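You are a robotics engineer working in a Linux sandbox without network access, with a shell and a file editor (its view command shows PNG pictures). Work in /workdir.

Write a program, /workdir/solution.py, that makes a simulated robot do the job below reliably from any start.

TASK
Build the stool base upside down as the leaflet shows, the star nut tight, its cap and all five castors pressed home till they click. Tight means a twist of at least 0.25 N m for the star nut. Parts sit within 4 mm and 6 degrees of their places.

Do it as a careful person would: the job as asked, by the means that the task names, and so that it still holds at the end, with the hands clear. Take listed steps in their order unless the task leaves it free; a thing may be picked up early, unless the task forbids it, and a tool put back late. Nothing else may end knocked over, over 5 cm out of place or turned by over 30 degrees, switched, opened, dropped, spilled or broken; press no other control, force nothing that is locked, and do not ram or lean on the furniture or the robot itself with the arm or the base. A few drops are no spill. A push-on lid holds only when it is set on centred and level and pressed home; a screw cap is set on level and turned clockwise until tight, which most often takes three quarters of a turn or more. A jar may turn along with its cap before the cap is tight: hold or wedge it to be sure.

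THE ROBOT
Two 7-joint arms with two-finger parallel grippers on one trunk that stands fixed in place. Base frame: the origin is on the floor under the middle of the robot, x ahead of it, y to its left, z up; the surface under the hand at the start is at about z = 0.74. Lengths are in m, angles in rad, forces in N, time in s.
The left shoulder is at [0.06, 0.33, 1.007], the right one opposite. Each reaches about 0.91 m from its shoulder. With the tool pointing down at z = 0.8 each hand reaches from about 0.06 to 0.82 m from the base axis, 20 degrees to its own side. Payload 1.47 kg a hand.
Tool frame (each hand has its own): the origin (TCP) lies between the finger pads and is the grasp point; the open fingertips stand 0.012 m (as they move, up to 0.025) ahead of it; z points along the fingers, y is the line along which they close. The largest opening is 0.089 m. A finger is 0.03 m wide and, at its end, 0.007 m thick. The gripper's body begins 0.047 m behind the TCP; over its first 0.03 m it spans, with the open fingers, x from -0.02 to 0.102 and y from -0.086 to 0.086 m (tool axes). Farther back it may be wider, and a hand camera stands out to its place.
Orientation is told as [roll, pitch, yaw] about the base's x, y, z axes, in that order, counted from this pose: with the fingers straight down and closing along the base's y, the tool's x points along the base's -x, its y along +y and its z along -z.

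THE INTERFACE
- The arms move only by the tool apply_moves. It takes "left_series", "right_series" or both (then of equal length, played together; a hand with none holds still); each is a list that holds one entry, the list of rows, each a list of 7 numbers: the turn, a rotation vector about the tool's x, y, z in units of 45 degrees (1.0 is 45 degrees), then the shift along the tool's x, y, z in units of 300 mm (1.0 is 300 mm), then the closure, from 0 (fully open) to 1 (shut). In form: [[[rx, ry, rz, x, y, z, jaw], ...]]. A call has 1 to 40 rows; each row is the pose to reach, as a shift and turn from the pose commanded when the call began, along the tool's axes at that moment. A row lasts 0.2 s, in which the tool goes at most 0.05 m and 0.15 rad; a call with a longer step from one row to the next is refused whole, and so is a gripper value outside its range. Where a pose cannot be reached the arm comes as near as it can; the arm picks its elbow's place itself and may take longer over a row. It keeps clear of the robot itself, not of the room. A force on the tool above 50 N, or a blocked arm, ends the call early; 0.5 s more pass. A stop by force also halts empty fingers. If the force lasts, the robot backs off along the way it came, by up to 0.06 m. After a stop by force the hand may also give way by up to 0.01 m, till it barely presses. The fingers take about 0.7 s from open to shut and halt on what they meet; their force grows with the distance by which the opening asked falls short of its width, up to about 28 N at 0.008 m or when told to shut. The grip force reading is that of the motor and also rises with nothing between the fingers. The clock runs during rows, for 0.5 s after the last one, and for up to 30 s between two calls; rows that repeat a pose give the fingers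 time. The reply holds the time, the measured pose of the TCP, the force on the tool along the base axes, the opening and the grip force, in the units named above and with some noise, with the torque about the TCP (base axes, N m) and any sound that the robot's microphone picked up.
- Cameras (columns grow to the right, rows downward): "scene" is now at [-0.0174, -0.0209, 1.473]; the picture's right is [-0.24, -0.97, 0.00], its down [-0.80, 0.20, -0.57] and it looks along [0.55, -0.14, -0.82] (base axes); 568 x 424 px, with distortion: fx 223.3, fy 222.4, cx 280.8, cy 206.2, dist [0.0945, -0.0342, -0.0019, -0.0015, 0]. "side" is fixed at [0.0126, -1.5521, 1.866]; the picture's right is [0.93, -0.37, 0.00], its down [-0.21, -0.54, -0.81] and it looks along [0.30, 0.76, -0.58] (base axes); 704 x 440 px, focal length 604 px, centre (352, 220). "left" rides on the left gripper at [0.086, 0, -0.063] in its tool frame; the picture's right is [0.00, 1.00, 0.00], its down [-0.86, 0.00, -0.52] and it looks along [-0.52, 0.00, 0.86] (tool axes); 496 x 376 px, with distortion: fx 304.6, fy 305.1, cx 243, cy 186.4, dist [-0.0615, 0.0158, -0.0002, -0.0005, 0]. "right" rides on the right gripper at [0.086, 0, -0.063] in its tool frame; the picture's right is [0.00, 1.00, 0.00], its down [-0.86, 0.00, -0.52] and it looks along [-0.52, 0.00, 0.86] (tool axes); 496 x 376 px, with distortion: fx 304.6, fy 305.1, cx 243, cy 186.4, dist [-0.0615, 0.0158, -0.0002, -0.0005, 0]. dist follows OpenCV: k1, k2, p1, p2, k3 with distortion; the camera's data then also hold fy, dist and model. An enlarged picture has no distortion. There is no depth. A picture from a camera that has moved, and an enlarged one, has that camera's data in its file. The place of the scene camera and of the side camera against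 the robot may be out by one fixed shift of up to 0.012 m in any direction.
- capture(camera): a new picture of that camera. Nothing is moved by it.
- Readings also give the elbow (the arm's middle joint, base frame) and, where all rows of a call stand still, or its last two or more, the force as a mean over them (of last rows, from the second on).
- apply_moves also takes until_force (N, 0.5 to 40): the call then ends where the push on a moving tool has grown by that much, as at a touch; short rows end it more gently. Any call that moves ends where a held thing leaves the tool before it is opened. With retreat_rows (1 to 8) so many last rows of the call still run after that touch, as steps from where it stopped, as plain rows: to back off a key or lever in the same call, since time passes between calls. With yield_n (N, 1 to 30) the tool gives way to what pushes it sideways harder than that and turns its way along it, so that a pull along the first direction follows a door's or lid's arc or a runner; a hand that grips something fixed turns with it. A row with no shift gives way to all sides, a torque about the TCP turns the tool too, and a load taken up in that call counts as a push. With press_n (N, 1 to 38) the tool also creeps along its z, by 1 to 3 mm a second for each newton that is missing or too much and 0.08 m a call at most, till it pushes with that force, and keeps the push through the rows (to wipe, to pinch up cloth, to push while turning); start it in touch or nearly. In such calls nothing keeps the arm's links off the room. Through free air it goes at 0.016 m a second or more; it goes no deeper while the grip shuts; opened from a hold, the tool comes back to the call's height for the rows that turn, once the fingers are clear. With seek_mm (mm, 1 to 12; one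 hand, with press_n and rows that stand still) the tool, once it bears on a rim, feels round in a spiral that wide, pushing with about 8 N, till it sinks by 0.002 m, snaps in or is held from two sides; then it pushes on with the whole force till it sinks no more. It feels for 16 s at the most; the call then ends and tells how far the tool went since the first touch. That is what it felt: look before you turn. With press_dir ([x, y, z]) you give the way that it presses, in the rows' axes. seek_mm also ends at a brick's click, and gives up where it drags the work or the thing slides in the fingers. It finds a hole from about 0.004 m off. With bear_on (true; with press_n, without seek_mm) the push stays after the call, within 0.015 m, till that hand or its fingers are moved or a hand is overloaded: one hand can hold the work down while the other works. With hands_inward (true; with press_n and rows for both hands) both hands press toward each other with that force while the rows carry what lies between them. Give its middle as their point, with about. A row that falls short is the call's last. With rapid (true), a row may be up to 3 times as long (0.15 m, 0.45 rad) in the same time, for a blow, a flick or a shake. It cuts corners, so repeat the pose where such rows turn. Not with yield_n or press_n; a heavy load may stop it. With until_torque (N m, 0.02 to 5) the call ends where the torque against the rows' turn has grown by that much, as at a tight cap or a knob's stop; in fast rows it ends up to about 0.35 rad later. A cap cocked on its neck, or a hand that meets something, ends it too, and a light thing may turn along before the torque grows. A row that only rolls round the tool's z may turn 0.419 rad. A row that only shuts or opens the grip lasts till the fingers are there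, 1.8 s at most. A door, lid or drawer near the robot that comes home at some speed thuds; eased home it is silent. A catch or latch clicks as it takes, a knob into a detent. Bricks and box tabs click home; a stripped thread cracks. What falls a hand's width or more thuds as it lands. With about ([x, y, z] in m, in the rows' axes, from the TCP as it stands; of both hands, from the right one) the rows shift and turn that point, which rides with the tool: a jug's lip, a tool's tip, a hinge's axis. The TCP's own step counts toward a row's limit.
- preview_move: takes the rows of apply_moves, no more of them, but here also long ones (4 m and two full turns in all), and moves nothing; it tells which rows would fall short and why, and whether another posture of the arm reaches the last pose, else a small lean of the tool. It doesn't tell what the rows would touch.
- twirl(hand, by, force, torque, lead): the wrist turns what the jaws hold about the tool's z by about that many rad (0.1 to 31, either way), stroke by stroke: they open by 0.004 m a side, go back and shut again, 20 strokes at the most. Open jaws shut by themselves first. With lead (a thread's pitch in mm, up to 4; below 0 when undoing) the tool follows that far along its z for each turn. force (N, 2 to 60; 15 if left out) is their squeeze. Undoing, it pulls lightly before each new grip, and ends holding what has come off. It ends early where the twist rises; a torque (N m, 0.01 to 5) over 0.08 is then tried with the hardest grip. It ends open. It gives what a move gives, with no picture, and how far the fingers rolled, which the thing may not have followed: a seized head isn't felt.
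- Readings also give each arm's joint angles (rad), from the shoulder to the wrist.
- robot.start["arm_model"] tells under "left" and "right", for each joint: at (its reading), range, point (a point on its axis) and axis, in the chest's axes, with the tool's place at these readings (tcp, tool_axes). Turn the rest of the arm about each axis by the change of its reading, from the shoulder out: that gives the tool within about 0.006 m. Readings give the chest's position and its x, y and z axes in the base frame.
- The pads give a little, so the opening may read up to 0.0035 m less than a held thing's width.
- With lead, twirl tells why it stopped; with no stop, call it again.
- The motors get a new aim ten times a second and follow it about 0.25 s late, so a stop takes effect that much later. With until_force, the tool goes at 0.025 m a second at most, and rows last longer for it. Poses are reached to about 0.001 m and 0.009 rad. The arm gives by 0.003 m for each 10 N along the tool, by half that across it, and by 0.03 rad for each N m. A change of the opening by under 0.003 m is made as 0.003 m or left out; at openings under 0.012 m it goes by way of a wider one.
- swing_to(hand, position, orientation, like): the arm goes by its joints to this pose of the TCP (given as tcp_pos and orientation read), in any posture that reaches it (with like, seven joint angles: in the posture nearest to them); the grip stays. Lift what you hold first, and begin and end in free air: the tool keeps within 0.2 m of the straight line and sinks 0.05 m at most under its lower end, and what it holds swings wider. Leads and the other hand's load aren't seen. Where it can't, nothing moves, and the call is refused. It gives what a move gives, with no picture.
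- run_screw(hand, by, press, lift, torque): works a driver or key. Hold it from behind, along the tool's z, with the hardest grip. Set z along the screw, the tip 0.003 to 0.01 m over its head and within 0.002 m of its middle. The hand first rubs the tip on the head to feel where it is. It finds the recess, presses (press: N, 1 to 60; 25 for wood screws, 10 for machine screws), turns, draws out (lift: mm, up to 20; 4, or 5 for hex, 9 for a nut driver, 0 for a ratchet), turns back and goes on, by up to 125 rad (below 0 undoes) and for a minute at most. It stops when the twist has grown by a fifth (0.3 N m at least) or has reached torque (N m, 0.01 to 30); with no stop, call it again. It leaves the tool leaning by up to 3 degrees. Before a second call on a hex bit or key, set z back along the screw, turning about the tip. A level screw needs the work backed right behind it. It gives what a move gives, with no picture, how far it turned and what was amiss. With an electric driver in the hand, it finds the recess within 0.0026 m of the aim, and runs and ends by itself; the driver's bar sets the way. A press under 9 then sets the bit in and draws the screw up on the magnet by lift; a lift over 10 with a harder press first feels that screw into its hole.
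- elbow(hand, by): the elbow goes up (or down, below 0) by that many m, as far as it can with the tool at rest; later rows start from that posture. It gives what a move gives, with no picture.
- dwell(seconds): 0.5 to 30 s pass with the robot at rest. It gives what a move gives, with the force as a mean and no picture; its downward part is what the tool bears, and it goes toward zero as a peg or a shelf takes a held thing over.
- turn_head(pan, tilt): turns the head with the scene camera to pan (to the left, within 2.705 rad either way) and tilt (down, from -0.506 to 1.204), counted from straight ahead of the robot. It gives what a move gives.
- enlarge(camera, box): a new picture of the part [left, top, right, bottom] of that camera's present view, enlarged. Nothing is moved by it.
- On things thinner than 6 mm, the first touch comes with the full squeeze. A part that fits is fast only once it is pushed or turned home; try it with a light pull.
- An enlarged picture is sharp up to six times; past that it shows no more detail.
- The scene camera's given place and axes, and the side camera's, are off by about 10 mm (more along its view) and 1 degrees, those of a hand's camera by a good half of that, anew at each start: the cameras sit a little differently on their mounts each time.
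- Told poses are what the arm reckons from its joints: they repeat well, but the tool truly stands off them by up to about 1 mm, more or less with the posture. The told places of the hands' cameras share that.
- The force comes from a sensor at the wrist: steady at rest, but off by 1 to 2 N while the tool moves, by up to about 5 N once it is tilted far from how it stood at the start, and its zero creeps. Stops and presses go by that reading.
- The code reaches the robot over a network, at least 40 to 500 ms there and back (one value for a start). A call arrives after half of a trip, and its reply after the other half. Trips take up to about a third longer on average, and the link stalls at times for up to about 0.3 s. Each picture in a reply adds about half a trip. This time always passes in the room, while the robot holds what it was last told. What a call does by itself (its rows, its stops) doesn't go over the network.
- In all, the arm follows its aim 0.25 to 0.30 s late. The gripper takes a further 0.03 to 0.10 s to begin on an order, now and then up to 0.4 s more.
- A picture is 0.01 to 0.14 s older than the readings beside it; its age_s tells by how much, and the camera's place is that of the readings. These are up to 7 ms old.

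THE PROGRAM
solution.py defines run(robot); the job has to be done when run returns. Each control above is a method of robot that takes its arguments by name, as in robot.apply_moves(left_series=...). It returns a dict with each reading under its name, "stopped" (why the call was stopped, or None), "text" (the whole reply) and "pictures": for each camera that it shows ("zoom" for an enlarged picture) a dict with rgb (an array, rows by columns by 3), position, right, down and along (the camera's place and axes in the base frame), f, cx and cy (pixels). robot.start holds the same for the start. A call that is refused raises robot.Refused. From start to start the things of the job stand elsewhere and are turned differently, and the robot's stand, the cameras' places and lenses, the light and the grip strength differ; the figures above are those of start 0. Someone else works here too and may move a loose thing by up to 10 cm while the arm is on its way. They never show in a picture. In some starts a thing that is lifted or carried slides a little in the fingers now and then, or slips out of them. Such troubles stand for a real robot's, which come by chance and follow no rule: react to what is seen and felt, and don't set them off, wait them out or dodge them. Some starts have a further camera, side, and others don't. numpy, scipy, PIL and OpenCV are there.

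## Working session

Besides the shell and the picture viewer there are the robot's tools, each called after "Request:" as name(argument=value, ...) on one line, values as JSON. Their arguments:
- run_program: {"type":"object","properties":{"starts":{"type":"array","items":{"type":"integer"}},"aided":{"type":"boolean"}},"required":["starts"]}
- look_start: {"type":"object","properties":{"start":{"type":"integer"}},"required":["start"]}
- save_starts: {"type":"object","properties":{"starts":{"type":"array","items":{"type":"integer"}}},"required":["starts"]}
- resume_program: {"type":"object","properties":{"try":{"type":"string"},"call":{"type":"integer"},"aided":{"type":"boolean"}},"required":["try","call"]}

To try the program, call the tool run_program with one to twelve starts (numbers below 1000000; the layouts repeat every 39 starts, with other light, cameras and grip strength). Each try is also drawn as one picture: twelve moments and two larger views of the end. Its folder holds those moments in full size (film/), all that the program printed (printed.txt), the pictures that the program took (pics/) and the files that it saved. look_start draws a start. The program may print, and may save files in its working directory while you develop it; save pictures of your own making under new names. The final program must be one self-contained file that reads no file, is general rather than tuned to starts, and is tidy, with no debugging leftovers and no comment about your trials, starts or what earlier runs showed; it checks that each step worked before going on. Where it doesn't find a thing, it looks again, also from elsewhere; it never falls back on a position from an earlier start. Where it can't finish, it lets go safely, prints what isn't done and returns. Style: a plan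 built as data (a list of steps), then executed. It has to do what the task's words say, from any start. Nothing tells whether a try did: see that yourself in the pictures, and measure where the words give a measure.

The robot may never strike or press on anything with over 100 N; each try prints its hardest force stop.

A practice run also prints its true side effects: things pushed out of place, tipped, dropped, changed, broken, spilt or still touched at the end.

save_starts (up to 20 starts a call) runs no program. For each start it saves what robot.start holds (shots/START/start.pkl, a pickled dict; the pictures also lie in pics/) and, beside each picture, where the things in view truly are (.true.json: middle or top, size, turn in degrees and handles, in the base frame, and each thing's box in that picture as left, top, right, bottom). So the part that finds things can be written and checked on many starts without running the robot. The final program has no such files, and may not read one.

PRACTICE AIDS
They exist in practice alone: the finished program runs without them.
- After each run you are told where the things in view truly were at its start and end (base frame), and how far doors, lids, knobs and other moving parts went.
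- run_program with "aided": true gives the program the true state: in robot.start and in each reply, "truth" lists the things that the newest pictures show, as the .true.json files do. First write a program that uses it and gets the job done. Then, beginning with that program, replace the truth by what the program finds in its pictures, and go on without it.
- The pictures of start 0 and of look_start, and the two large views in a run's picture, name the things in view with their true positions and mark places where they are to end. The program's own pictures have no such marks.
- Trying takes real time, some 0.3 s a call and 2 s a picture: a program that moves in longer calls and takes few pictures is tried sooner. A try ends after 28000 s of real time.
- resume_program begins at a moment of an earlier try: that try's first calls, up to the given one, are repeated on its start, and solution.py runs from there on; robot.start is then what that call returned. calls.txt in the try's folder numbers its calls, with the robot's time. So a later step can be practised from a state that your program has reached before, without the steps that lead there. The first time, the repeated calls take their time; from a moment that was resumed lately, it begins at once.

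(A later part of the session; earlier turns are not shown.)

```bash
cd /workdir/dev; cat src/10_head.py src/15_debug.py src/20_shapes.py
```

```text
"""Builds the stool base upside down: legs, clamp plate, washer, star nut, cap, castors.

The hand cameras survey the bench and are calibrated on the hub.  Every part is located by fitting the
edges of its model to pictures, on the bench and again in the fingers.  The job is a list of steps
(PLAN); each step is checked before the next one begins.  Lengths are in metres unless marked as mm.
"""
import itertools
from contextlib import suppress
from dataclasses import dataclass, field, replace
from functools import cached_property, lru_cache

import cv2
import numpy as np
from scipy.optimize import least_squares
from scipy.spatial import ConvexHull
from scipy.spatial.transform import Rotation

MM = 0.001
DEG = np.pi / 180
HANDS = ("left", "right")
X, Y, Z = np.eye(3)


class Trouble(Exception):
    """A step did not work as planned."""


class Refusal(Trouble):
    """The robot refused a call, and nothing moved."""


# ---------------------------------------------------------------------------------------------- poses

def turn(axis, angle=1.0):
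    """The pose that turns about an axis through the origin."""
    pose = np.eye(4)
    pose[:3, :3] = cv2.Rodrigues(np.asarray(axis, float) * angle)[0]
    return pose


def shift(x=0.0, y=0.0, z=0.0):
    pose = np.eye(4)
    pose[:3, 3] = x, y, z
    return pose


def frame(origin, x, y, z):
    pose = np.eye(4)
    pose[:3] = np.column_stack([x, y, z, origin])
    return pose


def inv(pose):
    return np.linalg.inv(pose)


def carry(pose, points):
    """The points as moved by a pose."""
    return np.asarray(points) @ pose[:3, :3].T + pose[:3, 3]


def length(vectors):
    return np.linalg.norm(vectors, axis=-1)


def unit(vectors):
    return vectors / (length(vectors)[..., None] + 1e-12)


def rotvec(pose):
    return Rotation.from_matrix(pose[..., :3, :3]).as_rotvec()


def heading(vector):
    return np.arctan2(vector[1], vector[0])


def wrap(angle, period=2 * np.pi):
    return (angle + period / 2) % period - period / 2


def tilt_of(pose):
    """The angle between a pose's z and straight up."""
    return np.arccos(np.clip(pose[2, 2], -1, 1))


def lifted(pose, height):
    return shift(z=height) @ pose


def way_out(tools):
    """The direction in which fingers leave what lies between them: as near to straight up as their pads allow."""
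    return unit(Z - tools[..., :3, 1] * tools[..., 2:3, 1])


def backed(tool, distance):
    return shift(*distance * way_out(tool)) @ tool


def apart(a, b):
    return length(a[:3, 3] - b[:3, 3])


def swing(source, target):
    """The shortest turn that takes one direction to another."""
    axis = np.cross(source, target)
    if length(axis) < 1e-9:
        axis = np.cross(source, [0.36, 0.48, 0.8])
    return turn(unit(axis), np.arccos(np.clip(np.dot(source, target), -1, 1)))


def turned_at(pose, rotation, point):
    """The pose after a turn about a point, both given in the base frame."""
    return shift(*point) @ rotation @ shift(*-np.asarray(point)) @ pose


def nudged(pose, step):
    """The pose after a small shift and turn along its own axes."""
    return pose @ shift(*step[:3]) @ turn(step[3:])


def difference(a, b):
    """The shift and turn, along the axes of pose a, that lead to pose b."""
    step = inv(a) @ b
    return np.concatenate([step[:3, 3], rotvec(step)])


import pickle, os, time
DBG = {"n": 0, "log": None, "t0": time.time(), "save": False}


def debug(*words):
    with np.printoptions(precision=4, suppress=True, linewidth=200):
        text = " ".join(f"{w:.4g}" if isinstance(w, (float, np.floating)) else str(w) for w in words)
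    if DBG["log"]:
        DBG["log"].write(text + "\n"); DBG["log"].flush()
    elif not DBG.get("quiet"):
        print(text)


def debug_call(arm, control, arguments, reply):
    DBG["n"] += 1
    h = arm.name
    extra = [l for l in reply["text"].split("\n") if not l.startswith(("t:", "stopped", "left_", "right_", "chest", "head", "left joints", "right joints"))]
    opts = {k: v for k, v in arguments.items() if not k.endswith("series") and k not in ("position", "orientation", "like", "hand")}
    debug(f"    #{DBG['n']} t={reply['t']} {h[0]} {control[:5]}", opts or "", reply[h + "_tcp_pos"], "F", reply[h + "_wrist_force"], "M", reply[h + "_wrist_torque"],
          "gap", reply[h + "_finger_gap"], reply[h + "_grip_force"], reply["stopped"] or "", extra or "")


def debug_look(arm, view, reply):
    DBG["n"] += 1
    view.number = DBG["n"]
    debug(f"    #{DBG['n']} look {arm.name[0]}", (difference(arm.pose, view.tool) * 1000).round(1))
    DBG["truth"] = reply.get("truth")
    if reply.get("heard"): debug("heard", reply["heard"])
    if DBG["save"]:
        p = dict(reply["pictures"]["zoom"]); p["rgb"] = cv2.imencode(".png", p["rgb"])[1]
        pickle.dump(dict(picture=p, hand=arm.name, gap=arm.gap, error=arm.lens.error, offset=np.mean(arm.lens.offsets, 0), hue=arm.lens.bench_hue, truth=reply.get("truth")), open(f"v{DBG['n']:04d}.pkl", "wb"))


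def debug_fit(tag, views, bodies, others=()):
    if DBG["save"]:
        names = {k.shape: n for n, k in KINDS.items()}
        for view in views:
            pickle.dump(dict(view=view.number, bodies=[(names[s], p) for s, p in bodies], others=[(names[s], p) for s, p in others]), open(f"f{view.number:04d}_{tag}.pkl", "wb"))


def debug_state(job, tag):
    if not DBG["save"] or not job.calibrated:
        return
    b = job.bench
    st = dict(n=DBG["n"], level=b.level, top=np.packbits(b.top), site=job.site, surveys=job.surveys,
              things=[dict(t.__dict__, kind=t.kind.name) for t in b.things],
              arms=[dict(error=a.lens.error, offset=np.mean(a.lens.offsets, 0), hue=a.lens.bench_hue, pose=a.pose, jaw=a.jaw, hold=a.hold, load=b.things.index(a.load) if a.load else None) for a in job.arms],
              start={k: v for k, v in job.arms[0].robot.start.items() if k in ("arm_model", "chest position", "chest axes")},
              readings={k: v for k, v in job.arms[0].readings.items() if k not in ("pictures", "truth", "arm_model")},
              optics={h: dict(job.arms[0].robot.start["pictures"][h], rgb=job.arms[0].robot.start["pictures"][h]["rgb"].shape) for h in HANDS})
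    pickle.dump(st, open(f"s{DBG['n']:04d}_{tag}.pkl", "wb"))
    debug("STATE", DBG["n"], tag, "real", round(time.time() - DBG["t0"]))


def debug_restore(robot, blob):
    import base64, zlib
    st = pickle.loads(zlib.decompress(base64.b64decode(blob))) if isinstance(blob, str) else blob
    class Again:
        Refused = getattr(robot, "Refused", Exception)
        start = {**st["readings"], **st["start"], "pictures": {h: dict(p, rgb=np.zeros(p["rgb"], np.uint8)) for h, p in st["optics"].items()}}
        def __getattr__(self, name):
            return getattr(robot, name)
    job = Job(Again())
    b = job.bench
    b.level, job.site = st["level"], st["site"]
    b.top = np.unpackbits(st["top"])[:b.top.size].reshape(b.top.shape) > 0
    b.things = [Thing(None, None) for t in st["things"]]
    for t, z in zip(b.things, st["things"]):
        t.__dict__.update(z, kind=KINDS[z["kind"]])
    job.calibrated, job.surveys = True, st.get("surveys", 1)
    for a, z in zip(job.arms, st["arms"]):
        a.lens.error, a.lens.bench_hue, a.pose, a.jaw, a.hold = z["error"], z["hue"], z["pose"], z["jaw"], z["hold"]
        a.lens.offsets = [z.get("offset", np.zeros(6))] * 20
        a.load = None if z["load"] is None else b.things[z["load"]]
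    DBG["n"] = st["n"]
    return job


def debug_start(robot):
    DBG.update(log=open("log.txt", "w"), save=True)
    return debug_restore(robot, STATE) if "STATE" in globals() else Job(robot)


# --------------------------------------------------------------------------------------------- shapes

class Shape:
    """A body given in mm: convex solids, sharp edges (polylines) and round barrels (start, end, radius)."""

    def __init__(self, solids, lines=(), barrels=(), spacing=2.0):
        self.solids = [np.asarray(solid, float) * MM for solid in solids]
        planes = [np.unique(ConvexHull(solid).equations.round(6), axis=0) for solid in self.solids]
        self.planes = np.vstack(planes)
        self.first_plane = np.cumsum([0] + [len(p) for p in planes[:-1]])
        self.corners = np.vstack(self.solids)
        self.middle = (self.corners.min(0) + self.corners.max(0)) / 2
        self.radius = length(self.corners - self.middle).max()
        edges = [self.sample(line, spacing) for line in lines] + [np.zeros((0, 6))]
        rounds = [np.insert(self.sample([a, b], spacing), 6, r * MM, 1) for a, b, r in barrels]
        self.edges, self.barrels = np.vstack(edges), np.vstack(rounds + [np.zeros((0, 7))])

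    @staticmethod
    def sample(line, spacing):
        """Points along a polyline, each with the line's direction."""
        line = np.asarray(line, float)
        rows = []
        for a, b in zip(line[:-1], line[1:]):
            count = max(1, int(length(b - a) / spacing - 0.5))
            rows += [np.concatenate([(a + (b - a) * k / (count + 1)) * MM, unit(b - a)]) for k in range(1, count + 1)]
        return np.array(rows)

    def outline(self, eye):
        """Edge points and directions, with the sides of the barrels as they are seen from the eye."""
        centres, axes, radii = self.barrels[:, :3], self.barrels[:, 3:6], self.barrels[:, 6:]
        toward = np.cross(axes, np.cross(eye - centres, axes))
        lean = np.minimum(radii / (length(toward)[:, None] + 1e-9), 1)
        near = centres + radii * lean * unit(toward)
        side = radii * np.sqrt(1 - lean ** 2) * unit(np.cross(axes, toward))
        return np.vstack([self.edges[:, :3], near + side, near - side]), np.vstack([self.edges[:, 3:], axes, axes])

    def entry(self, origins, directions, shrink=0.0):
        """How far each ray goes before it enters the body (infinite where it misses)."""
        depth = origins @ self.planes[:, :3].T + self.planes[:, 3] + shrink
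        rate = directions @ self.planes[:, :3].T + 1e-9
        meet = -depth / rate
        enter = np.maximum.reduceat(np.where(rate < 0, meet, -np.inf), self.first_plane, 1)
        leave = np.minimum.reduceat(np.where(rate > 0, meet, np.inf), self.first_plane, 1)
        return np.where((enter < leave) & (leave > 0), enter, np.inf).min(1)

    def skin(self, spacing):
        """Points spread over the surface."""
        points = []
        for solid in self.solids:
            for a, b, c in solid[ConvexHull(solid).simplices]:
                n = int(max(length(b - a), length(c - a), length(c - b)) / spacing) + 1
                points += [a + (b - a) * i / n + (c - a) * j / n for i in range(n + 1) for j in range(n + 1 - i)]
        points = np.array(points)
        points = points[np.argsort(-length(points - self.middle))]
        return points[np.unique(np.round(points / spacing), axis=0, return_index=True)[1]]


def box(xs, ys, zs):
    return list(itertools.product(xs, ys, zs))


def at_height(points, z):
    return [(x, y, z) for x, y in points]


def prism(points, low, high):
    return at_height(points, low) + at_height(points, high)


def circle(radius, z, x=0.0, start=0, stop=360):
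    angles = np.linspace(start, stop, max(5, int(radius ** 0.6 * (stop - start) / 60))) * DEG
    radius /= np.cos((angles[1] - angles[0]) / 2)
    return [(x + radius * np.cos(a), radius * np.sin(a), z) for a in angles]


def drum(radius, low, high, x=0.0):
    angles = np.arange(0, 360, 18) * DEG
    return prism([(x + radius * np.cos(a), radius * np.sin(a)) for a in angles], low, high)


def mirrored(points):
    """Half an outline (y > 0), continued by its mirror image."""
    return list(points) + [(p[0], -p[1], *p[2:]) for p in points[::-1]]


def both_sides(lines):
    return list(lines) + [np.multiply(line, [1, -1, 1]) for line in lines]


def fivefold(lines):
    return [carry(turn(Z, 72 * DEG * k), line) for k in range(5) for line in lines]


def hub_shape():
    """Stands on its origin; a slot opens along x."""
    tip = (61 * np.cos(36 * DEG), 61 * np.sin(36 * DEG))
    root = (30.6, 30.6 * np.tan(36 * DEG))
    slot = [(56, 7.5), (41.5, 7.5), (41.5, 14.45), (30.6, 14.45)]
    rim = [(56, 7.5), (56, 20), tip]
    solids = fivefold(both_sides([prism([(30.6, 14.45), (56, 14.45), (56, 20), tip, root], 0, 38),
                                  box((41.5, 56), (7.5, 14.45), (0, 38))]) + [box((30, 56), (-15, 15), (0, 6))])
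    solids += [np.vstack(fivefold([prism([root], 0, 38)])), drum(4.8, 38, 76)]
    lines = fivefold([at_height(mirrored(slot), 38)] + both_sides([at_height(rim, 38), prism(rim[:1], 6, 38)]))
    return Shape(solids, lines + [circle(4.7, 76)], [((0, 0, 54), (0, 0, 75), 4.9)], spacing=2.5)


def leg_shape():
    """Lies on its origin, the tenon toward -x and the socket toward +x."""
    tenon = [(-63.4, 7.05), (-79, 7.05), (-79, 14), (-89, 14)]
    flank = [(-63.4, 16, 37), (64, 12, 24.7)]
    belly = [(-63.4, 16, 4), (-63.4, 13, 0), (64, 12, 4), (64, 9, 0)]
    solids = [box((-89, -79), (-14, 14), (7, 38)), box((-79, -63), (-7, 7), (7, 38)),
              mirrored(flank + belly), drum(13.9, 0, 30, 75)]
    lines = [at_height(mirrored(tenon), 38), at_height(mirrored(tenon), 7.4), circle(9, 30, 75), circle(6.35, 30, 75),
             circle(13.9, 30, 75, -125, 125)]
    lines += [[(x, y, 30.88 - 0.0965 * x) for x, y in mirrored([(a, 8.2), (b, 8.2)]) + [(a, 8.2)]]
              for a, b in ((-56.5, -21.7), (-17.3, 18), (22.3, 57.5))]
    lines += both_sides([[(-63.4, 7, 37)] + flank, prism(tenon[2:3], 7.4, 38), prism(tenon[3:], 7.4, 38),
                         [flank[0], belly[0], belly[2]]])
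    return Shape(solids, lines, [((75, 0, 6), (75, 0, 30), 13.9)], spacing=2.5)


def plate_shape():
    lines = [circle(54, 2.8), circle(19.8, 12.8), circle(5.5, 12.8), circle(19.8, 3)]
    return Shape([drum(54, 0, 3), drum(20, 3, 13)], lines, [((0, 0, 3), (0, 0, 13), 19.9)])


def washer_shape():
    return Shape([drum(15, 0, 2)], [circle(15, 1.8), circle(15, 0.2), circle(5.55, 2), circle(5.55, 0)])


def nut_shape():
    """Stands on its collar; a lobe points along x."""
    angles = np.arange(0, 361, 6)
    radii = np.interp(np.abs(wrap(angles, 72)), np.arange(0, 37, 6), [22.15, 22.05, 21.55, 20.35, 19.05, 17.85, 17.4])
    rim = np.column_stack([radii * np.cos(angles * DEG), radii * np.sin(angles * DEG)])
    lobe = prism([*rim[:6], *rim[-6:], (0, 0)], 5.3, 13.3)
    lines = [at_height(rim, 13.3), at_height(rim, 5.3), circle(8, 14), circle(5.3, 14), circle(5.3, 0)]
    return Shape(fivefold([lobe]) + [drum(17, 5.3, 13.3), drum(11, 0, 6), drum(8, 13, 14)], lines)


def cap_shape():
    """Stands on its open end; the other end has a rounded rim."""
    rim = circle(5.7, 8.7)
    barrels = [((0, 0, 0), (0, 0, 8.7), 9)] + [(a, b, 3.3) for a, b in zip(rim[:-1], rim[1:])]
    return Shape([drum(9, 0, 8.7) + drum(8, 0, 11) + drum(5.7, 0, 12)], [circle(8.9, 0.1), circle(5, 0)], barrels, 1.2)


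def castor_shape():
    """The origin is the middle of the wheels, which turn about y; the stem points down."""
    def on_axle(points):
        return carry(turn(X, 90 * DEG), points)

    solids = [on_axle(drum(25, -20, 20) + drum(20, -23.6, 23.6)), drum(9.3, -30, -5, 17), drum(5, -53, -30, 17)]
    lines = both_sides([on_axle(circle(19.6, 23.5)), on_axle(circle(24.8, 21.3, 0, 30, 215)),
                        on_axle(circle(24.6, 10, 0, 30, 215))])
    lines += [circle(8, -31, 17), circle(3.4, -53, 17)]
    barrels = [((17, 0, -32), (17, 0, -51), 5), ((17, 0, -20), (17, 0, -30), 9.4)]
    barrels += [(*ends, 25) for ends in both_sides([[(0, 10, 0), (0, 21, 0)]])]
    return Shape(solids, lines, barrels)


def finger_reach(gap):
    """How far the fingertips stand ahead of the grasp point at an opening."""
    return np.sqrt(0.055 ** 2 - (gap / 2 - 0.009) ** 2) - 0.030


def finger_solids(gap):
    """The two fingers in the tool's frame, in mm."""
    y, z = gap / 2 / MM, finger_reach(gap) / MM
    return both_sides([box((-15, 15), (y, y + 6.5), (z - 41, z)), box((-9, 9), (y + 6, y + 14), (z - 41, z - 7)),
                       box((-14, 14), (y, y + 15), (z - 53, z - 39)) + box((-14, 14), (14, y + 33), (z - 70, z - 64))
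                       + box((-8, 8), (14, y + 42), (z - 85, z - 72))])


HAND_SOLIDS = [box((-25, 25), (-49, 49), (-47,)) + box((-38, 38), (-48, 48), (-190,)),
               box((-53, -25), (-18, 18), (-122, -78)), box((72, 106), (-14, 14), (-99, -62)),
               box((75,), (-6, 6), (-95, -82)) + box((35,), (-6, 6), (-125, -110))]
HUB, LEG, PLATE, WASHER = hub_shape(), leg_shape(), plate_shape(), washer_shape()
NUT, CAP, CASTOR = nut_shape(), cap_shape(), castor_shape()
BLOCK = Shape([box((-105, 105), (-80, 80), (0, 28))])
PEG_BOARD = Shape([box((-95, 95), (-28, 28), (0, 8))])
LEAFLET = Shape([box((-5, 193), (-210, 210), (0,)) + box((160, 193), (-210, 210), (268,))])
```

```bash
cd /workdir/dev; cat src/30_vision.py
```

```text
# --------------------------------------------------------------------------------------------- vision

CAMERA_MOUNT = frame([0.086, 0, -0.063], Y, [-0.8557, 0, -0.5175], [-0.5175, 0, 0.8557])
RESTING = np.array([30 * MM, 30 * MM, 0.4 * MM, 0.05 * DEG, 0.05 * DEG, 20 * DEG])
LEVEL = np.array([30 * MM, 30 * MM, 20 * MM, 0.6 * DEG, 0.6 * DEG, 20 * DEG])
LOOSE = np.array([30 * MM, 30 * MM, 10 * MM, 20 * DEG, 20 * DEG, 20 * DEG])
SIZE_DOUBT = 0.2 * MM       # how far a model's outline may be off, so that its size tells little of its distance
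AIM_DOUBT = 0.6 * MM        # how far the pictures from different postures may be off against each other


@dataclass
class Lens:
    """What is learnt about one camera."""
    offsets: list = field(default_factory=list)                     # from CAMERA_MOUNT to where it is told to sit
    error: np.ndarray = field(default_factory=lambda: np.eye(4))    # from there to where it truly sits
    bench_hue: np.ndarray = None

    @property
    def mount(self):
        return nudged(CAMERA_MOUNT, np.mean(self.offsets, 0))


def camera_pose(picture):
    pose = frame(picture["position"], picture["right"], picture["down"], picture["along"])
    pose[:3, :3] = Rotation.from_matrix(pose[:3, :3]).as_matrix()
    return pose


class View:
    """One undistorted picture of a hand's camera."""

    def __init__(self, picture, lens, gap):
        self.rgb, self.lens = picture["rgb"], lens
        self.focal, self.centre = picture["f"], np.array([picture["cx"], picture["cy"]])
        self.size = np.array(self.rgb.shape[1::-1])
        self.told = camera_pose(picture)
        self.tool = self.told @ inv(lens.mount)
        self.fingers = (Shape(finger_solids(gap)), self.tool)
        self.slopes = self.gradients(0.9)

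    @property
    def pose(self):
        return self.told @ self.lens.error

    def gradients(self, blur):
        smooth = cv2.GaussianBlur(self.rgb.astype(np.float32), (0, 0), blur)
        return [cv2.Sobel(smooth, -1, dx, 1 - dx, scale=1 / 8) for dx in (1, 0)]

    def project(self, points):
        local = carry(inv(self.pose), points)
        return self.centre + self.focal * local[..., :2] / np.maximum(local[..., 2:], 1e-3)

    def shows(self, pixels, border=0):
        return ((pixels >= border) & (pixels <= self.size - 1 - border)).all(-1)

    def on_plane(self, pixels, height):
        """Where the rays through pixels meet a level plane."""
        rays = np.insert((pixels - self.centre) / self.focal, 2, 1, -1) @ self.pose[:3, :3].T
        return self.pose[:3, 3] + rays * (height - self.pose[2, 3]) / np.minimum(rays[..., 2:], -1e-3)

    def pixel_size(self, point):
        return length(point - self.pose[:3, 3]) / self.focal

    def covered(self, bodies, grow=0):
        """The pixels that these bodies cover."""
        mask = np.zeros(self.rgb.shape[:2], np.uint8)
        for shape, pose in bodies:
            for solid in shape.solids:
                if (carry(inv(self.pose) @ pose, solid)[:, 2] > 0).any():
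                    pixels = np.clip(self.project(carry(pose, solid)), -20000, 20000)
                    cv2.fillConvexPoly(mask, cv2.convexHull(pixels.round().astype(np.int32)), 1)
        return grown(mask, grow) > 0

    def hue(self):
        """Red and blue against green, as logarithms, and the brightness."""
        smooth = cv2.GaussianBlur(self.rgb.astype(np.float32), (0, 0), 1.1) + 4
        return np.log(smooth[..., ::2] / smooth[..., 1:2]), smooth.mean(2)

    @cached_property
    def colours(self):
        """Masks of what the pixels look like, judged against the bench top."""
        hue, light = self.hue()
        red, blue = (hue - self.lens.bench_hue).transpose(2, 0, 1)
        like_bench = (np.abs(red) < 0.07) & (np.abs(blue + 0.02) < 0.095)
        light = light / np.percentile(light[like_bench] if like_bench.mean() > 0.02 else light, 65)
        dark = (light < 0.38) | ((light < 0.6) & (blue > 0.09))
        dark &= (red < 0.3) & (blue > -0.4)
        return {"bench": like_bench & ~dark, "dark": dark, "grey": (blue > 0.075) & (red < 0.1) | dark,
                "red": (red > 0.5) & (blue > -0.25), "yellow": (blue < -0.45 - 0.8 * np.maximum(red - 0.1, 0)) & (red < 0.4),
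                "wood": (red > 0.1) & (red < 0.45) & (blue < -0.05) & (blue > -0.55) & ~dark}


def grown(image, cells):
    disc = cv2.getStructuringElement(cv2.MORPH_ELLIPSE, (2 * int(cells) + 1,) * 2)
    return cv2.dilate(image, disc)


def sampled(image, pixels):
    """An image at an array of pixel positions (rows by columns by 2)."""
    return cv2.remap(image, pixels.astype(np.float32), None, cv2.INTER_LINEAR)


def visible_edges(view, bodies, others=()):
    """The edge points of the bodies that the view shows: base-frame points, pixels and normals in the picture."""
    eye = view.pose[:3, 3]
    parts = [(pose, *shape.outline(carry(inv(pose), eye))) for shape, pose in bodies]
    points = np.vstack([carry(pose, p) for pose, p, _ in parts])
    directions = np.vstack([d @ pose[:3, :3].T for pose, _, d in parts])
    pixels = view.project(points)
    along = view.project(points + 1e-4 * directions) - pixels
    keep = view.shows(pixels, 3) & (length(along) > 0.25e-4 / view.pixel_size(points))
    blockers = [(body, 0.45 * MM) for body in bodies] + [(body, -1 * MM) for body in [view.fingers, *others]]
    for (shape, pose), shrink in blockers:
        rays = unit(eye - points)
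        near = keep & (length(np.cross(carry(pose, shape.middle) - points, rays)) < shape.radius + 2 * MM)
        free = shape.entry(carry(inv(pose), points[near]), rays[near] @ pose[:3, :3], shrink)
        keep[near] = free > length(eye - points[near])
    return points[keep], pixels[keep], unit(along[keep])[:, ::-1] * [1, -1]


def nearest_edges(view, pixels, normals, reach):
    """For each pixel, the offset along its normal to the likeliest edge in the picture, and that edge's weight."""
    steps = np.arange(-np.ceil(reach) - 1, np.ceil(reach) + 2)
    tangents = normals[:, ::-1] * [1, -1]
    line = pixels[:, None] + normals[:, None] * steps[:, None]
    gx, gy = (sum(sampled(g, line + k * tangents[:, None]) for k in (-2, 0, 2)) / 3 for g in view.slopes)
    across, along = (length(gx * v[:, :1, None] + gy * v[:, 1:, None]) for v in (normals, tangents))
    before, middle, after = across[:, :-2], across[:, 1:-1], across[:, 2:]
    clean = np.maximum(middle - 1.5 * along[:, 1:-1] - 0.4, 0)
    weight = clean / (clean + 2) * ((middle >= before) & (middle > after))
    best = np.arange(len(pixels)), (weight * np.exp(-0.5 * (steps[1:-1] / reach) ** 2)).argmax(1)
    fraction = 0.5 * (before - after)[best] / np.minimum((before - 2 * middle + after)[best], -1e-6)
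    return steps[1:-1][best[1]] + np.clip(fraction, -0.5, 0.5), weight[best]


def fit(members, pose, views, freedom, others=(), reaches=(4, 3, 2, 1.5, 1, 0.7), axes=np.eye(3)):
    """Moves a pose till the edges of its members (shape, place in that pose) lie on those of the pictures.

    freedom tells how far the pose may be off, as shifts and turns along the given axes; reaches, in mm, tell
    how far edges are sought in each round.  Returns the pose and the share of the edges that then agree.
    """
    bulk = max(members, key=lambda member: member[0].radius)
    spread = np.concatenate([freedom, [SIZE_DOUBT / bulk[0].radius], np.full(2 * len(views), AIM_DOUBT)])
    moved, agreement = np.zeros(len(spread)), 0.0
    for reach in reaches:
        parts = []
        for k, view in enumerate(views):
            points, pixels, normals = visible_edges(view, [(s, pose @ place) for s, place in members], others)
            if len(points) < 8:
                continue
            size, aim = view.pixel_size(pose[:3, 3]), slice(7 + 2 * k, 9 + 2 * k)
            offsets, strength = nearest_edges(view, pixels + moved[aim] / size, normals, max(1.5, reach * MM / size))
            local = carry(inv(view.pose), points)
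            slope = np.column_stack([normals, -(normals * local[:, :2]).sum(1) / local[:, 2]])
            slope = slope * size * view.focal / local[:, 2:] @ view.pose[:3, :3].T
            slopes = np.zeros((len(points), len(spread)))
            slopes[:, :6] = np.hstack([slope @ axes, np.cross(points - pose[:3, 3], slope) @ axes])
            slopes[:, 6] = (slope * (points - carry(pose @ bulk[1], bulk[0].middle))).sum(1)
            slopes[:, aim] = normals * (len(views) > 1)
            parts.append((slopes, offsets * size, strength, *np.outer([size, min(1, 60 / len(points))], np.ones(len(points)))))
        if not parts:
            return pose, 0.0
        slopes, misses, strength, sizes, shares = (np.concatenate(part) for part in zip(*parts))
        noise, scales = 0.15 * MM + 0.4 * sizes, np.maximum(0.3 * reach * MM, 0.5 * sizes)
        step = np.zeros(len(spread))
        for widen in (4, 2, 1, 1, 1):
            trust = strength * shares / noise ** 2 / (1 + ((misses - slopes @ step) / (widen * scales)) ** 2)
            step = np.linalg.solve(slopes.T * trust @ slopes + np.diag(spread ** -2.0),
                                   slopes.T @ (trust * misses) - moved / spread ** 2)
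        moved += step
        moved[6:] = 0, *np.clip(moved[7:], -2.5 * AIM_DOUBT, 2.5 * AIM_DOUBT)
        pose = shift(*axes @ step[:3]) @ turned_at(pose, turn(axes @ step[3:6]), pose[:3, 3])
        agreement = np.mean(np.sqrt(strength) * np.exp(-0.5 * ((misses - slopes @ step) / (1.4 * noise)) ** 2))
    return pose, agreement


def alone(shape):
    return [(shape, np.eye(4))]


def slide(members, guesses, view, radius, others=(), keep=4):
    """Slides each guessed pose about in a level plane, up to a radius; returns those that suit the picture best."""
    middle = np.mean([guess[:3, 3] for guess in guesses], 0)
    zoom = min(1.0, view.pixel_size(middle) / (0.9 * MM))
    gx, gy = (cv2.resize(g, None, fx=zoom, fy=zoom) / zoom ** 0.5 for g in view.gradients(0.8 / zoom))
    span = int(radius * zoom / view.pixel_size(middle)) + 1
    maps = []
    for angle in np.arange(12) * 15 * DEG:
        across, along = (length(gx * np.cos(a) + gy * np.sin(a)) for a in (angle, angle + np.pi / 2))
        clean = np.maximum(across - 1.5 * along - 0.5, 0).astype(np.float32)
        maps.append(np.pad(cv2.GaussianBlur(clean / (clean + 4), (0, 0), 0.7), span + 1))
    windows = np.lib.stride_tricks.sliding_window_view(np.array(maps), (2 * span + 1,) * 2, (1, 2))
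    found = []
    for guess in guesses:
        _, pixels, normals = visible_edges(view, [(shape, guess @ place) for shape, place in members], others)
        if len(pixels) < 8:
            continue
        every = slice(None, None, len(pixels) // 150 + 1)
        columns, rows = ((pixels[every] + 0.5) * zoom + 0.5).round().astype(int).T
        bins = np.round(heading(normals[every].T) / (15 * DEG)).astype(int) % 12
        scores = windows[bins, rows, columns].mean(0)
        offset = (np.array(np.unravel_index(scores.argmax(), scores.shape))[::-1] - span) / zoom
        centre = carry(guess, members[0][0].middle)
        found.append(((scores.max() - 0.1) * len(pixels) ** 0.4, shift(*view.on_plane(view.project(centre) + offset, centre[2]) - centre) @ guess))
    return [pose for _, pose in sorted(found, key=lambda item: -item[0])[:keep]]


def best_of(fits, members, views, others=()):
    """Of several fits (pose, agreement), the one that explains the most edges."""
    def merit(pose, agreement):
        bodies = [(shape, pose @ place) for shape, place in members]
        return (agreement - 0.3) * sum(len(visible_edges(view, bodies, others)[0]) for view in views) ** 0.6

    return max(fits, key=lambda item: merit(*item))


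def locate(members, guesses, views, radius, freedom, others=(), keep=4):
    """The best fit, and its agreement, from guesses that are slid about in the first view."""
    fits = [fit(members, pose, views, freedom, others) for pose in slide(members, guesses, views[0], radius, others, keep)]
    return best_of(fits, members, views, others) if fits else (guesses[0], 0.0)
```

```bash
cd /workdir/dev; cat src/35_bench.py
```

```text
# ---------------------------------------------------------------------------------------------- bench

CELL = 2 * MM
GRID_ORIGIN = np.array([0.10, -0.90])
GRID = GRID_ORIGIN + CELL * np.stack(np.mgrid[:520, :830], -1)
UPRIGHT, UPSIDE_DOWN = np.eye(4), turn(X, np.pi)
LEG_YAWS = np.add.outer([0, 180], [-4, -2, 0, 2, 4]).ravel() * DEG
PEG_SEAT = 18.3 * MM        # how high the washer lies on its peg
ON_SIDE, ON_OTHER_SIDE = turn(X, 90 * DEG), turn(X, -90 * DEG)


@dataclass(eq=False)
class Kind:
    """A sort of thing: how it looks from above, and the ways it can rest on a level top."""
    name: str
    shape: Shape
    count: int
    colour: str
    patch: tuple            # length and width of its colour patch, in mm; one number for a disc
    patch_height: float
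    rests: tuple = (UPRIGHT,)
    period: float = 360     # it looks the same after this turn about its z, in degrees (0: after any)
    tilts: tuple = (0,)     # it is let go at one of these angles about its x, best first, and falls into a rest
    loose: bool = True      # one of the job's parts, which the hands may move

    @property
    def middle(self):
        """The middle of its bulk: on the axis of a round thing, between the wheels of a castor."""
        return self.shape.middle * ((0, 0, 0) if self.name == "castor" else (1, 1, 1) if self.period == 360 else Z)

    def resting(self, rest, x, y, level, yaw=0.0):
        """The pose in one of its rests, with its middle over x, y."""
        pose = turn(Z, yaw) @ rest
        middle = carry(pose, self.middle)
        return shift(x - middle[0], y - middle[1], level - carry(pose, self.shape.corners)[:, 2].min()) @ pose

    def yaws(self, rest, step):
        period = self.period if abs(rest[2, 2]) > 0.99 else 360
        return np.arange(0, max(period, 1), step) * DEG

    def any_way(self, pose):
        """Turns that cover the ways in which a thing may lean on something; a leg keeps the heading of this pose."""
        if self.name == "leg":
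            return [turn(Z, heading(pose[:3, 0]) + yaw) @ turn(Y, pitch * DEG) @ turn(X, roll * DEG)
                    for yaw in LEG_YAWS[::2] for pitch in range(-24, 25, 8) for roll in range(0, 360, 20)]
        heights = np.linspace(1, -1, 130)
        around = np.sqrt(1 - heights ** 2) * np.exp(2.4j * np.arange(len(heights)))
        return [swing(Z, up) @ turn(Z, yaw) for up in np.column_stack([around.real, around.imag, heights])
                for yaw in self.yaws(UPRIGHT, 18)]


KINDS = {kind.name: kind for kind in [
    Kind("leaflet", LEAFLET, 1, "grey", (80, 420), 0.0, loose=False),
    Kind("hub", HUB, 1, "grey", (112,), 0.038, period=72),
    Kind("plate", PLATE, 1, "grey", (106,), 0.005, (UPRIGHT, UPSIDE_DOWN), period=0),
    Kind("leg", LEG, 5, "dark", (172, 24), 0.026, (UPRIGHT, ON_SIDE, ON_OTHER_SIDE, UPSIDE_DOWN), tilts=(0, 31, 90, 121)),
    Kind("castor", CASTOR, 5, "grey", (48,), 0.040, (ON_SIDE, ON_OTHER_SIDE), tilts=(90,)),
    Kind("nut", NUT, 1, "red", (38,), 0.014, (UPRIGHT, UPSIDE_DOWN), period=72),
    Kind("washer", WASHER, 1, "yellow", (28,), 0.020, period=0),
    Kind("cap", CAP, 1, "yellow", (16,), 0.012, (UPRIGHT, UPSIDE_DOWN, ON_SIDE), period=0, tilts=(0, 25, 90)),
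    Kind("block", BLOCK, 1, "wood", (210, 160), 0.028, loose=False),
    Kind("peg board", PEG_BOARD, 1, "wood", (190, 56), 0.008, loose=False)]}


@dataclass(eq=False)
class Thing:
    kind: Kind
    pose: np.ndarray
    score: float = np.inf       # how well it matched the pictures of the whole bench
    sure: bool = False          # its pose is known well enough to take hold of it
    place: np.ndarray = None    # its pose in the hub's frame, once it is fitted
    clicked: bool = False       # it was heard to click, or has had the firmest push
    home: bool = False          # it is all the way down, tight or clicked

    @property
    def name(self):
        return self.kind.name

    @property
    def free(self):
        return self.kind.loose and self.place is None

    @property
    def body(self):
        return self.kind.shape, self.pose

    @property
    def middle(self):
        return carry(self.pose, self.kind.middle)


def cells(points):
    """Grid indices of points."""
    index = np.round((np.asarray(points)[..., :2] - GRID_ORIGIN) / CELL).astype(int)
    return np.clip(index[..., 0], 0, GRID.shape[0] - 1), np.clip(index[..., 1], 0, GRID.shape[1] - 1)


def footprint(bodies, grow=0.0):
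    mask = np.zeros(GRID.shape[:2], np.uint8)
    for shape, pose in bodies:
        for solid in shape.solids:
            cv2.fillConvexPoly(mask, cv2.convexHull(np.column_stack(cells(carry(pose, solid))[::-1])), 1)
    return grown(mask, round(grow / CELL)) > 0


def room_in(mask):
    """How far each cell lies from the nearest one outside the mask."""
    return cv2.distanceTransform(mask.astype(np.uint8), cv2.DIST_L2, 5) * CELL


def relief(bodies, level):
    """The height of the top of the bodies over each cell of the grid."""
    heights = np.full(GRID.shape[:2], level, np.float32)
    for shape, pose in bodies:
        under = footprint([(shape, pose)])
        origins = carry(inv(pose), np.insert(GRID[under], 2, 2.0, 1))
        heights[under] = np.maximum(heights[under], 2.0 - shape.entry(origins, -pose[2:3, :3], -0.5 * MM))
    return heights


def evidence(views, colour, height, hidden_by=(), finger_margin=6):
    """For each cell, the share of the views that show this colour at its height; steep views count most."""
    votes, weights = np.zeros((2, *GRID.shape[:2]), np.float32)
    for view in views:
        pixels = view.project(np.dstack([GRID, np.broadcast_to(height, votes.shape)]))
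        clear = ~(view.covered([view.fingers], finger_margin) | view.covered(hidden_by, 3 * MM * view.focal / 0.4))
        slant = length(GRID - view.pose[:2, 3]) / (view.pose[2, 3] - height)
        weight = sampled(clear.astype(np.float32), pixels) / (1 + slant ** 2) ** 3
        votes += weight * sampled(view.colours[colour].astype(np.float32), pixels)
        weights += weight
    return votes / (weights + 0.003)


def patch_kernel(patch, yaw):
    """Weights that answer with 1 to a patch of this size and heading that stands free."""
    half = np.array(patch) / 2
    span = int((length(half) + 12) * MM / CELL)
    offsets = np.stack(np.mgrid[-span:span + 1, -span:span + 1], -1) * CELL / MM @ turn(Z, yaw)[:2, :2]
    outside = length(offsets) - half[0] if len(patch) == 1 else (np.abs(offsets) - half).max(-1)
    inner, ring = outside <= 0, (outside > 3) & (outside < 11)
    return (inner / inner.sum() - 0.7 * ring / ring.sum()).astype(np.float32)


def patches(votes, patch, count, allowed):
    """The places (x, y, heading, score) where the votes form such a patch, best first."""
    yaws = np.arange(0, 180, 3 if len(patch) == 2 else 180) * DEG
    scores, headings = np.full(votes.shape, -1, np.float32), np.zeros(votes.shape)
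    for yaw in yaws:
        score = cv2.filter2D(votes, -1, patch_kernel(patch, yaw), borderType=cv2.BORDER_CONSTANT)
        headings[score > scores] = yaw
        scores = np.maximum(scores, score)
    scores[~allowed] = -1
    found = []
    while len(found) < count and scores.max() > 0.3:
        best = np.unravel_index(scores.argmax(), scores.shape)
        found.append((*GRID[best], headings[best], scores[best]))
        offsets = np.abs((GRID - GRID[best]) @ turn(Z, headings[best])[:2, :2]) / MM
        scores[(offsets[..., 0] < 0.85 * patch[0]) & (offsets[..., 1] < patch[-1])] = -1
    return found


def learn_bench_hue(views, level):
    """The commonest hue in front of the robot."""
    pixels = np.stack(np.meshgrid(np.arange(0, views[0].size[0], 4), np.arange(0, views[0].size[1] * 2 // 3, 4)), -1)
    hues = []
    for view in views:
        ahead = (np.abs(view.on_plane(pixels, level)[..., :2] - [0.56, -0.08]) < [0.18, 0.45]).all(-1)
        hues.append(view.hue()[0][pixels[..., 1], pixels[..., 0]][ahead])
    hues = np.vstack(hues)
    hue = np.median(hues, 0)
    for radius in (0.1, 0.06, 0.04, 0.04):
        hue = hues[length(hues - hue) < radius].mean(0)
    return hue


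def facing(views, point, count=3):
    """Those of the views that show a point best."""
    def slant(view):
        pixel = view.project(point)
        column, row = np.clip(pixel, 0, view.size - 1).astype(int)
        hidden = not view.shows(pixel, 12) or view.covered([view.fingers], 20)[row, column]
        return length(unit(point - view.pose[:3, 3])[:2]) + 0.5 * (not view.shows(pixel, 45)) + 10 * hidden

    ranked = sorted(views, key=slant)
    return ranked[:1] + [view for view in ranked[1:count] if slant(view) < 10]


class Bench:
    """The bench top and what is on it."""

    def __init__(self, level):
        self.level = level
        self.top = np.ones(GRID.shape[:2], bool)
        self.things = []

    def all(self, name):
        return [thing for thing in self.things if thing.name == name]

    def fitted(self, name):
        return [thing for thing in self.assembly() if thing.name == name]

    @property
    def hub(self):
        if not self.all("hub"):
            raise Trouble("the hub was not found")
        return self.all("hub")[0]

    def assembly(self):
        """The hub and what is fitted to it."""
        return [thing for thing in self.things if thing.place is not None]

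    def move_assembly(self, pose):
        for thing in self.assembly():
            thing.pose = pose @ thing.place

    def bodies(self, *but):
        return [thing.body for thing in self.things if thing not in but]

    def find_top(self, views, finger_margin):
        bare = evidence(views, "bench", self.level, finger_margin=finger_margin) > 0.4
        bare = cv2.morphologyEx(bare.astype(np.uint8), cv2.MORPH_OPEN, np.ones((5, 5), np.uint8))
        _, labels, stats, _ = cv2.connectedComponentsWithStats(bare)
        largest = np.argwhere(labels == 1 + stats[1:, cv2.CC_STAT_AREA].argmax())[:, ::-1].astype(np.int32)
        corners = cv2.boxPoints(cv2.minAreaRect(largest)).round().astype(np.int32)
        self.top = cv2.fillConvexPoly(np.zeros_like(bare), corners, 1) > 0

    def find_leaflet(self, views, finger_margin):
        """The leaflet's foot is a long straight border with bare bench before it and none behind."""
        covered = 1 - evidence(views, "bench", self.level, finger_margin=finger_margin)
        span = int(0.24 / CELL)
        offsets = np.stack(np.mgrid[-span:span + 1, -span:span + 1], -1) * CELL
        best = (0.0, None)
        for yaw in np.arange(-30, 31, 1.5) * DEG:
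            depth, side = (offsets @ turn(Z, yaw)[:2, :2]).transpose(2, 0, 1)
            foot = (depth > 0) & (depth < 0.03) & (np.abs(side) < 0.21)
            before = (depth > -0.02) & (depth < 0.02) & (np.abs(side) < 0.23) & ~foot
            scores = cv2.filter2D(covered, -1, (foot / foot.sum() - before / before.sum()).astype(np.float32))
            scores[~self.inside(0.05)] = 0
            if scores.max() > best[0]:
                x, y = GRID[np.unravel_index(scores.argmax(), scores.shape)]
                best = scores.max(), shift(x, y, self.level) @ turn(Z, yaw)
        return [Thing(KINDS["leaflet"], best[1])] if best[0] > 0.5 else []

    def supports(self, x, y, *but):
        """The levels on which a thing at x, y may rest: the bench, and whatever else lies there."""
        near = [thing.body for thing in self.things if thing not in but and thing.name != "leaflet"
                and length(thing.middle[:2] - [x, y]) < thing.kind.shape.radius + 0.012]
        heights = relief(near, self.level)[length(GRID - [x, y]) < 0.012]
        top = np.percentile(heights, 70)
        return [self.level] + [top] * int(top > self.level + 2 * MM)

    def guesses(self, kind, x, y, *but, yaws=None):
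        """Poses for a thing seen at x, y: in each of its rests, on each support."""
        levels = self.supports(x, y, *but) + [self.level + PEG_SEAT] * (kind.name == "washer")
        return [kind.resting(rest, x, y, level, yaw) for rest in kind.rests for level in levels
                for yaw in (kind.yaws(rest, 8) if yaws is None else yaws)]

    def find(self, kind, views, mirages=(), calibrated=True):
        """Adds the things of a kind that the views show, as many as are missing, but none at these mirages."""
        missing, margin = kind.count - len(self.all(kind.name)), 8 if calibrated else 25
        if missing < 1:
            return
        if kind.name == "leaflet":
            self.things += self.find_leaflet(views, margin)
            return
        known = [thing for thing in self.things if thing.kind.colour != "wood" or kind.colour == "wood"]
        bright = kind.colour in ("red", "yellow")
        heights = relief([thing.body for thing in self.assembly() if bright], self.level) + kind.patch_height
        hidden_by = [thing.body for thing in known if not bright or thing.kind.colour == kind.colour]
        votes = evidence(views, kind.colour, heights, hidden_by, margin)
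        allowed = self.inside(0.004) & ~footprint([thing.body for thing in mirages if thing.kind is kind])
        found = []
        for x, y, yaw, score in patches(votes, kind.patch, missing + 2 * kind.loose, allowed):
            if not kind.loose:
                found.append(Thing(kind, kind.resting(UPRIGHT, x, y, self.level, yaw), score))
                continue
            yaws = yaw + LEG_YAWS if kind.name == "leg" else None
            near = facing(views, np.array([x, y, heights[cells([x, y])]]), 3 if calibrated else 1)
            pose, agreement = locate(alone(kind.shape), self.guesses(kind, x, y, yaws=yaws), near,
                                     0.012 if calibrated else 0.04, RESTING if calibrated else LEVEL,
                                     [thing.body for thing in known])
            score += agreement * (3 if kind.name == "hub" else 1) - 0.25
            found.append(Thing(kind, pose, score, sure=kind.name == "leg" and agreement > 0.55 and score > 1.0))
            debug("found", kind.name, found[-1].middle.round(4), round(score, 2), round(agreement, 2), round(tilt_of(pose) / DEG))
        for thing in sorted(found, key=lambda thing: -thing.score):
            rivals = [other for other in self.all(kind.name) if length(other.middle - thing.middle) < 0.03]
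            if thing.score > 0.4 and not rivals and len(self.all(kind.name)) < kind.count:
                self.things.append(thing)

    def inside(self, margin):
        """The cells that lie this far inside the edge of the bench top."""
        return room_in(self.top) > margin


def calibrate(views, poses, level):
    """The mount error of a camera, and the hub's true pose, from the poses in which its views show the hub."""
    marks = np.array([[0, 0, 38], [50, 0, 38], [-50, 0, 38], [0, 50, 38], [0, -50, 38]]) * MM
    seen = [carry(inv(view.pose) @ pose, marks) for view, pose in zip(views, poses)]

    def unpack(values):
        return nudged(np.eye(4), values[:6]), shift(*values[6:9]) @ turn(Z, values[9])

    def misses(values):
        error, hub = unpack(values)
        rows = []
        for view, points in zip(views, seen):
            miss = carry(inv(view.told @ error) @ hub, marks) - points
            distance, ray = length(points[0]), unit(points[0])
            rows.append((miss - 0.7 * np.outer(miss @ ray, ray)).ravel() / (0.15 * MM + 0.001 * distance))
        return np.concatenate(rows + [values[:3] / 0.012, values[3:6] / (1.2 * DEG), [(values[8] - level) / 0.004]])

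    start = np.concatenate([np.zeros(6), poses[-1][:3, 3], [heading(poses[-1][:3, 0])]])
    values = least_squares(misses, start, loss="soft_l1", x_scale=0.01).x
    worst = np.sqrt((misses(values)[:-7].reshape(len(views), -1) ** 2).mean(1))
    return *unpack(values), worst
```

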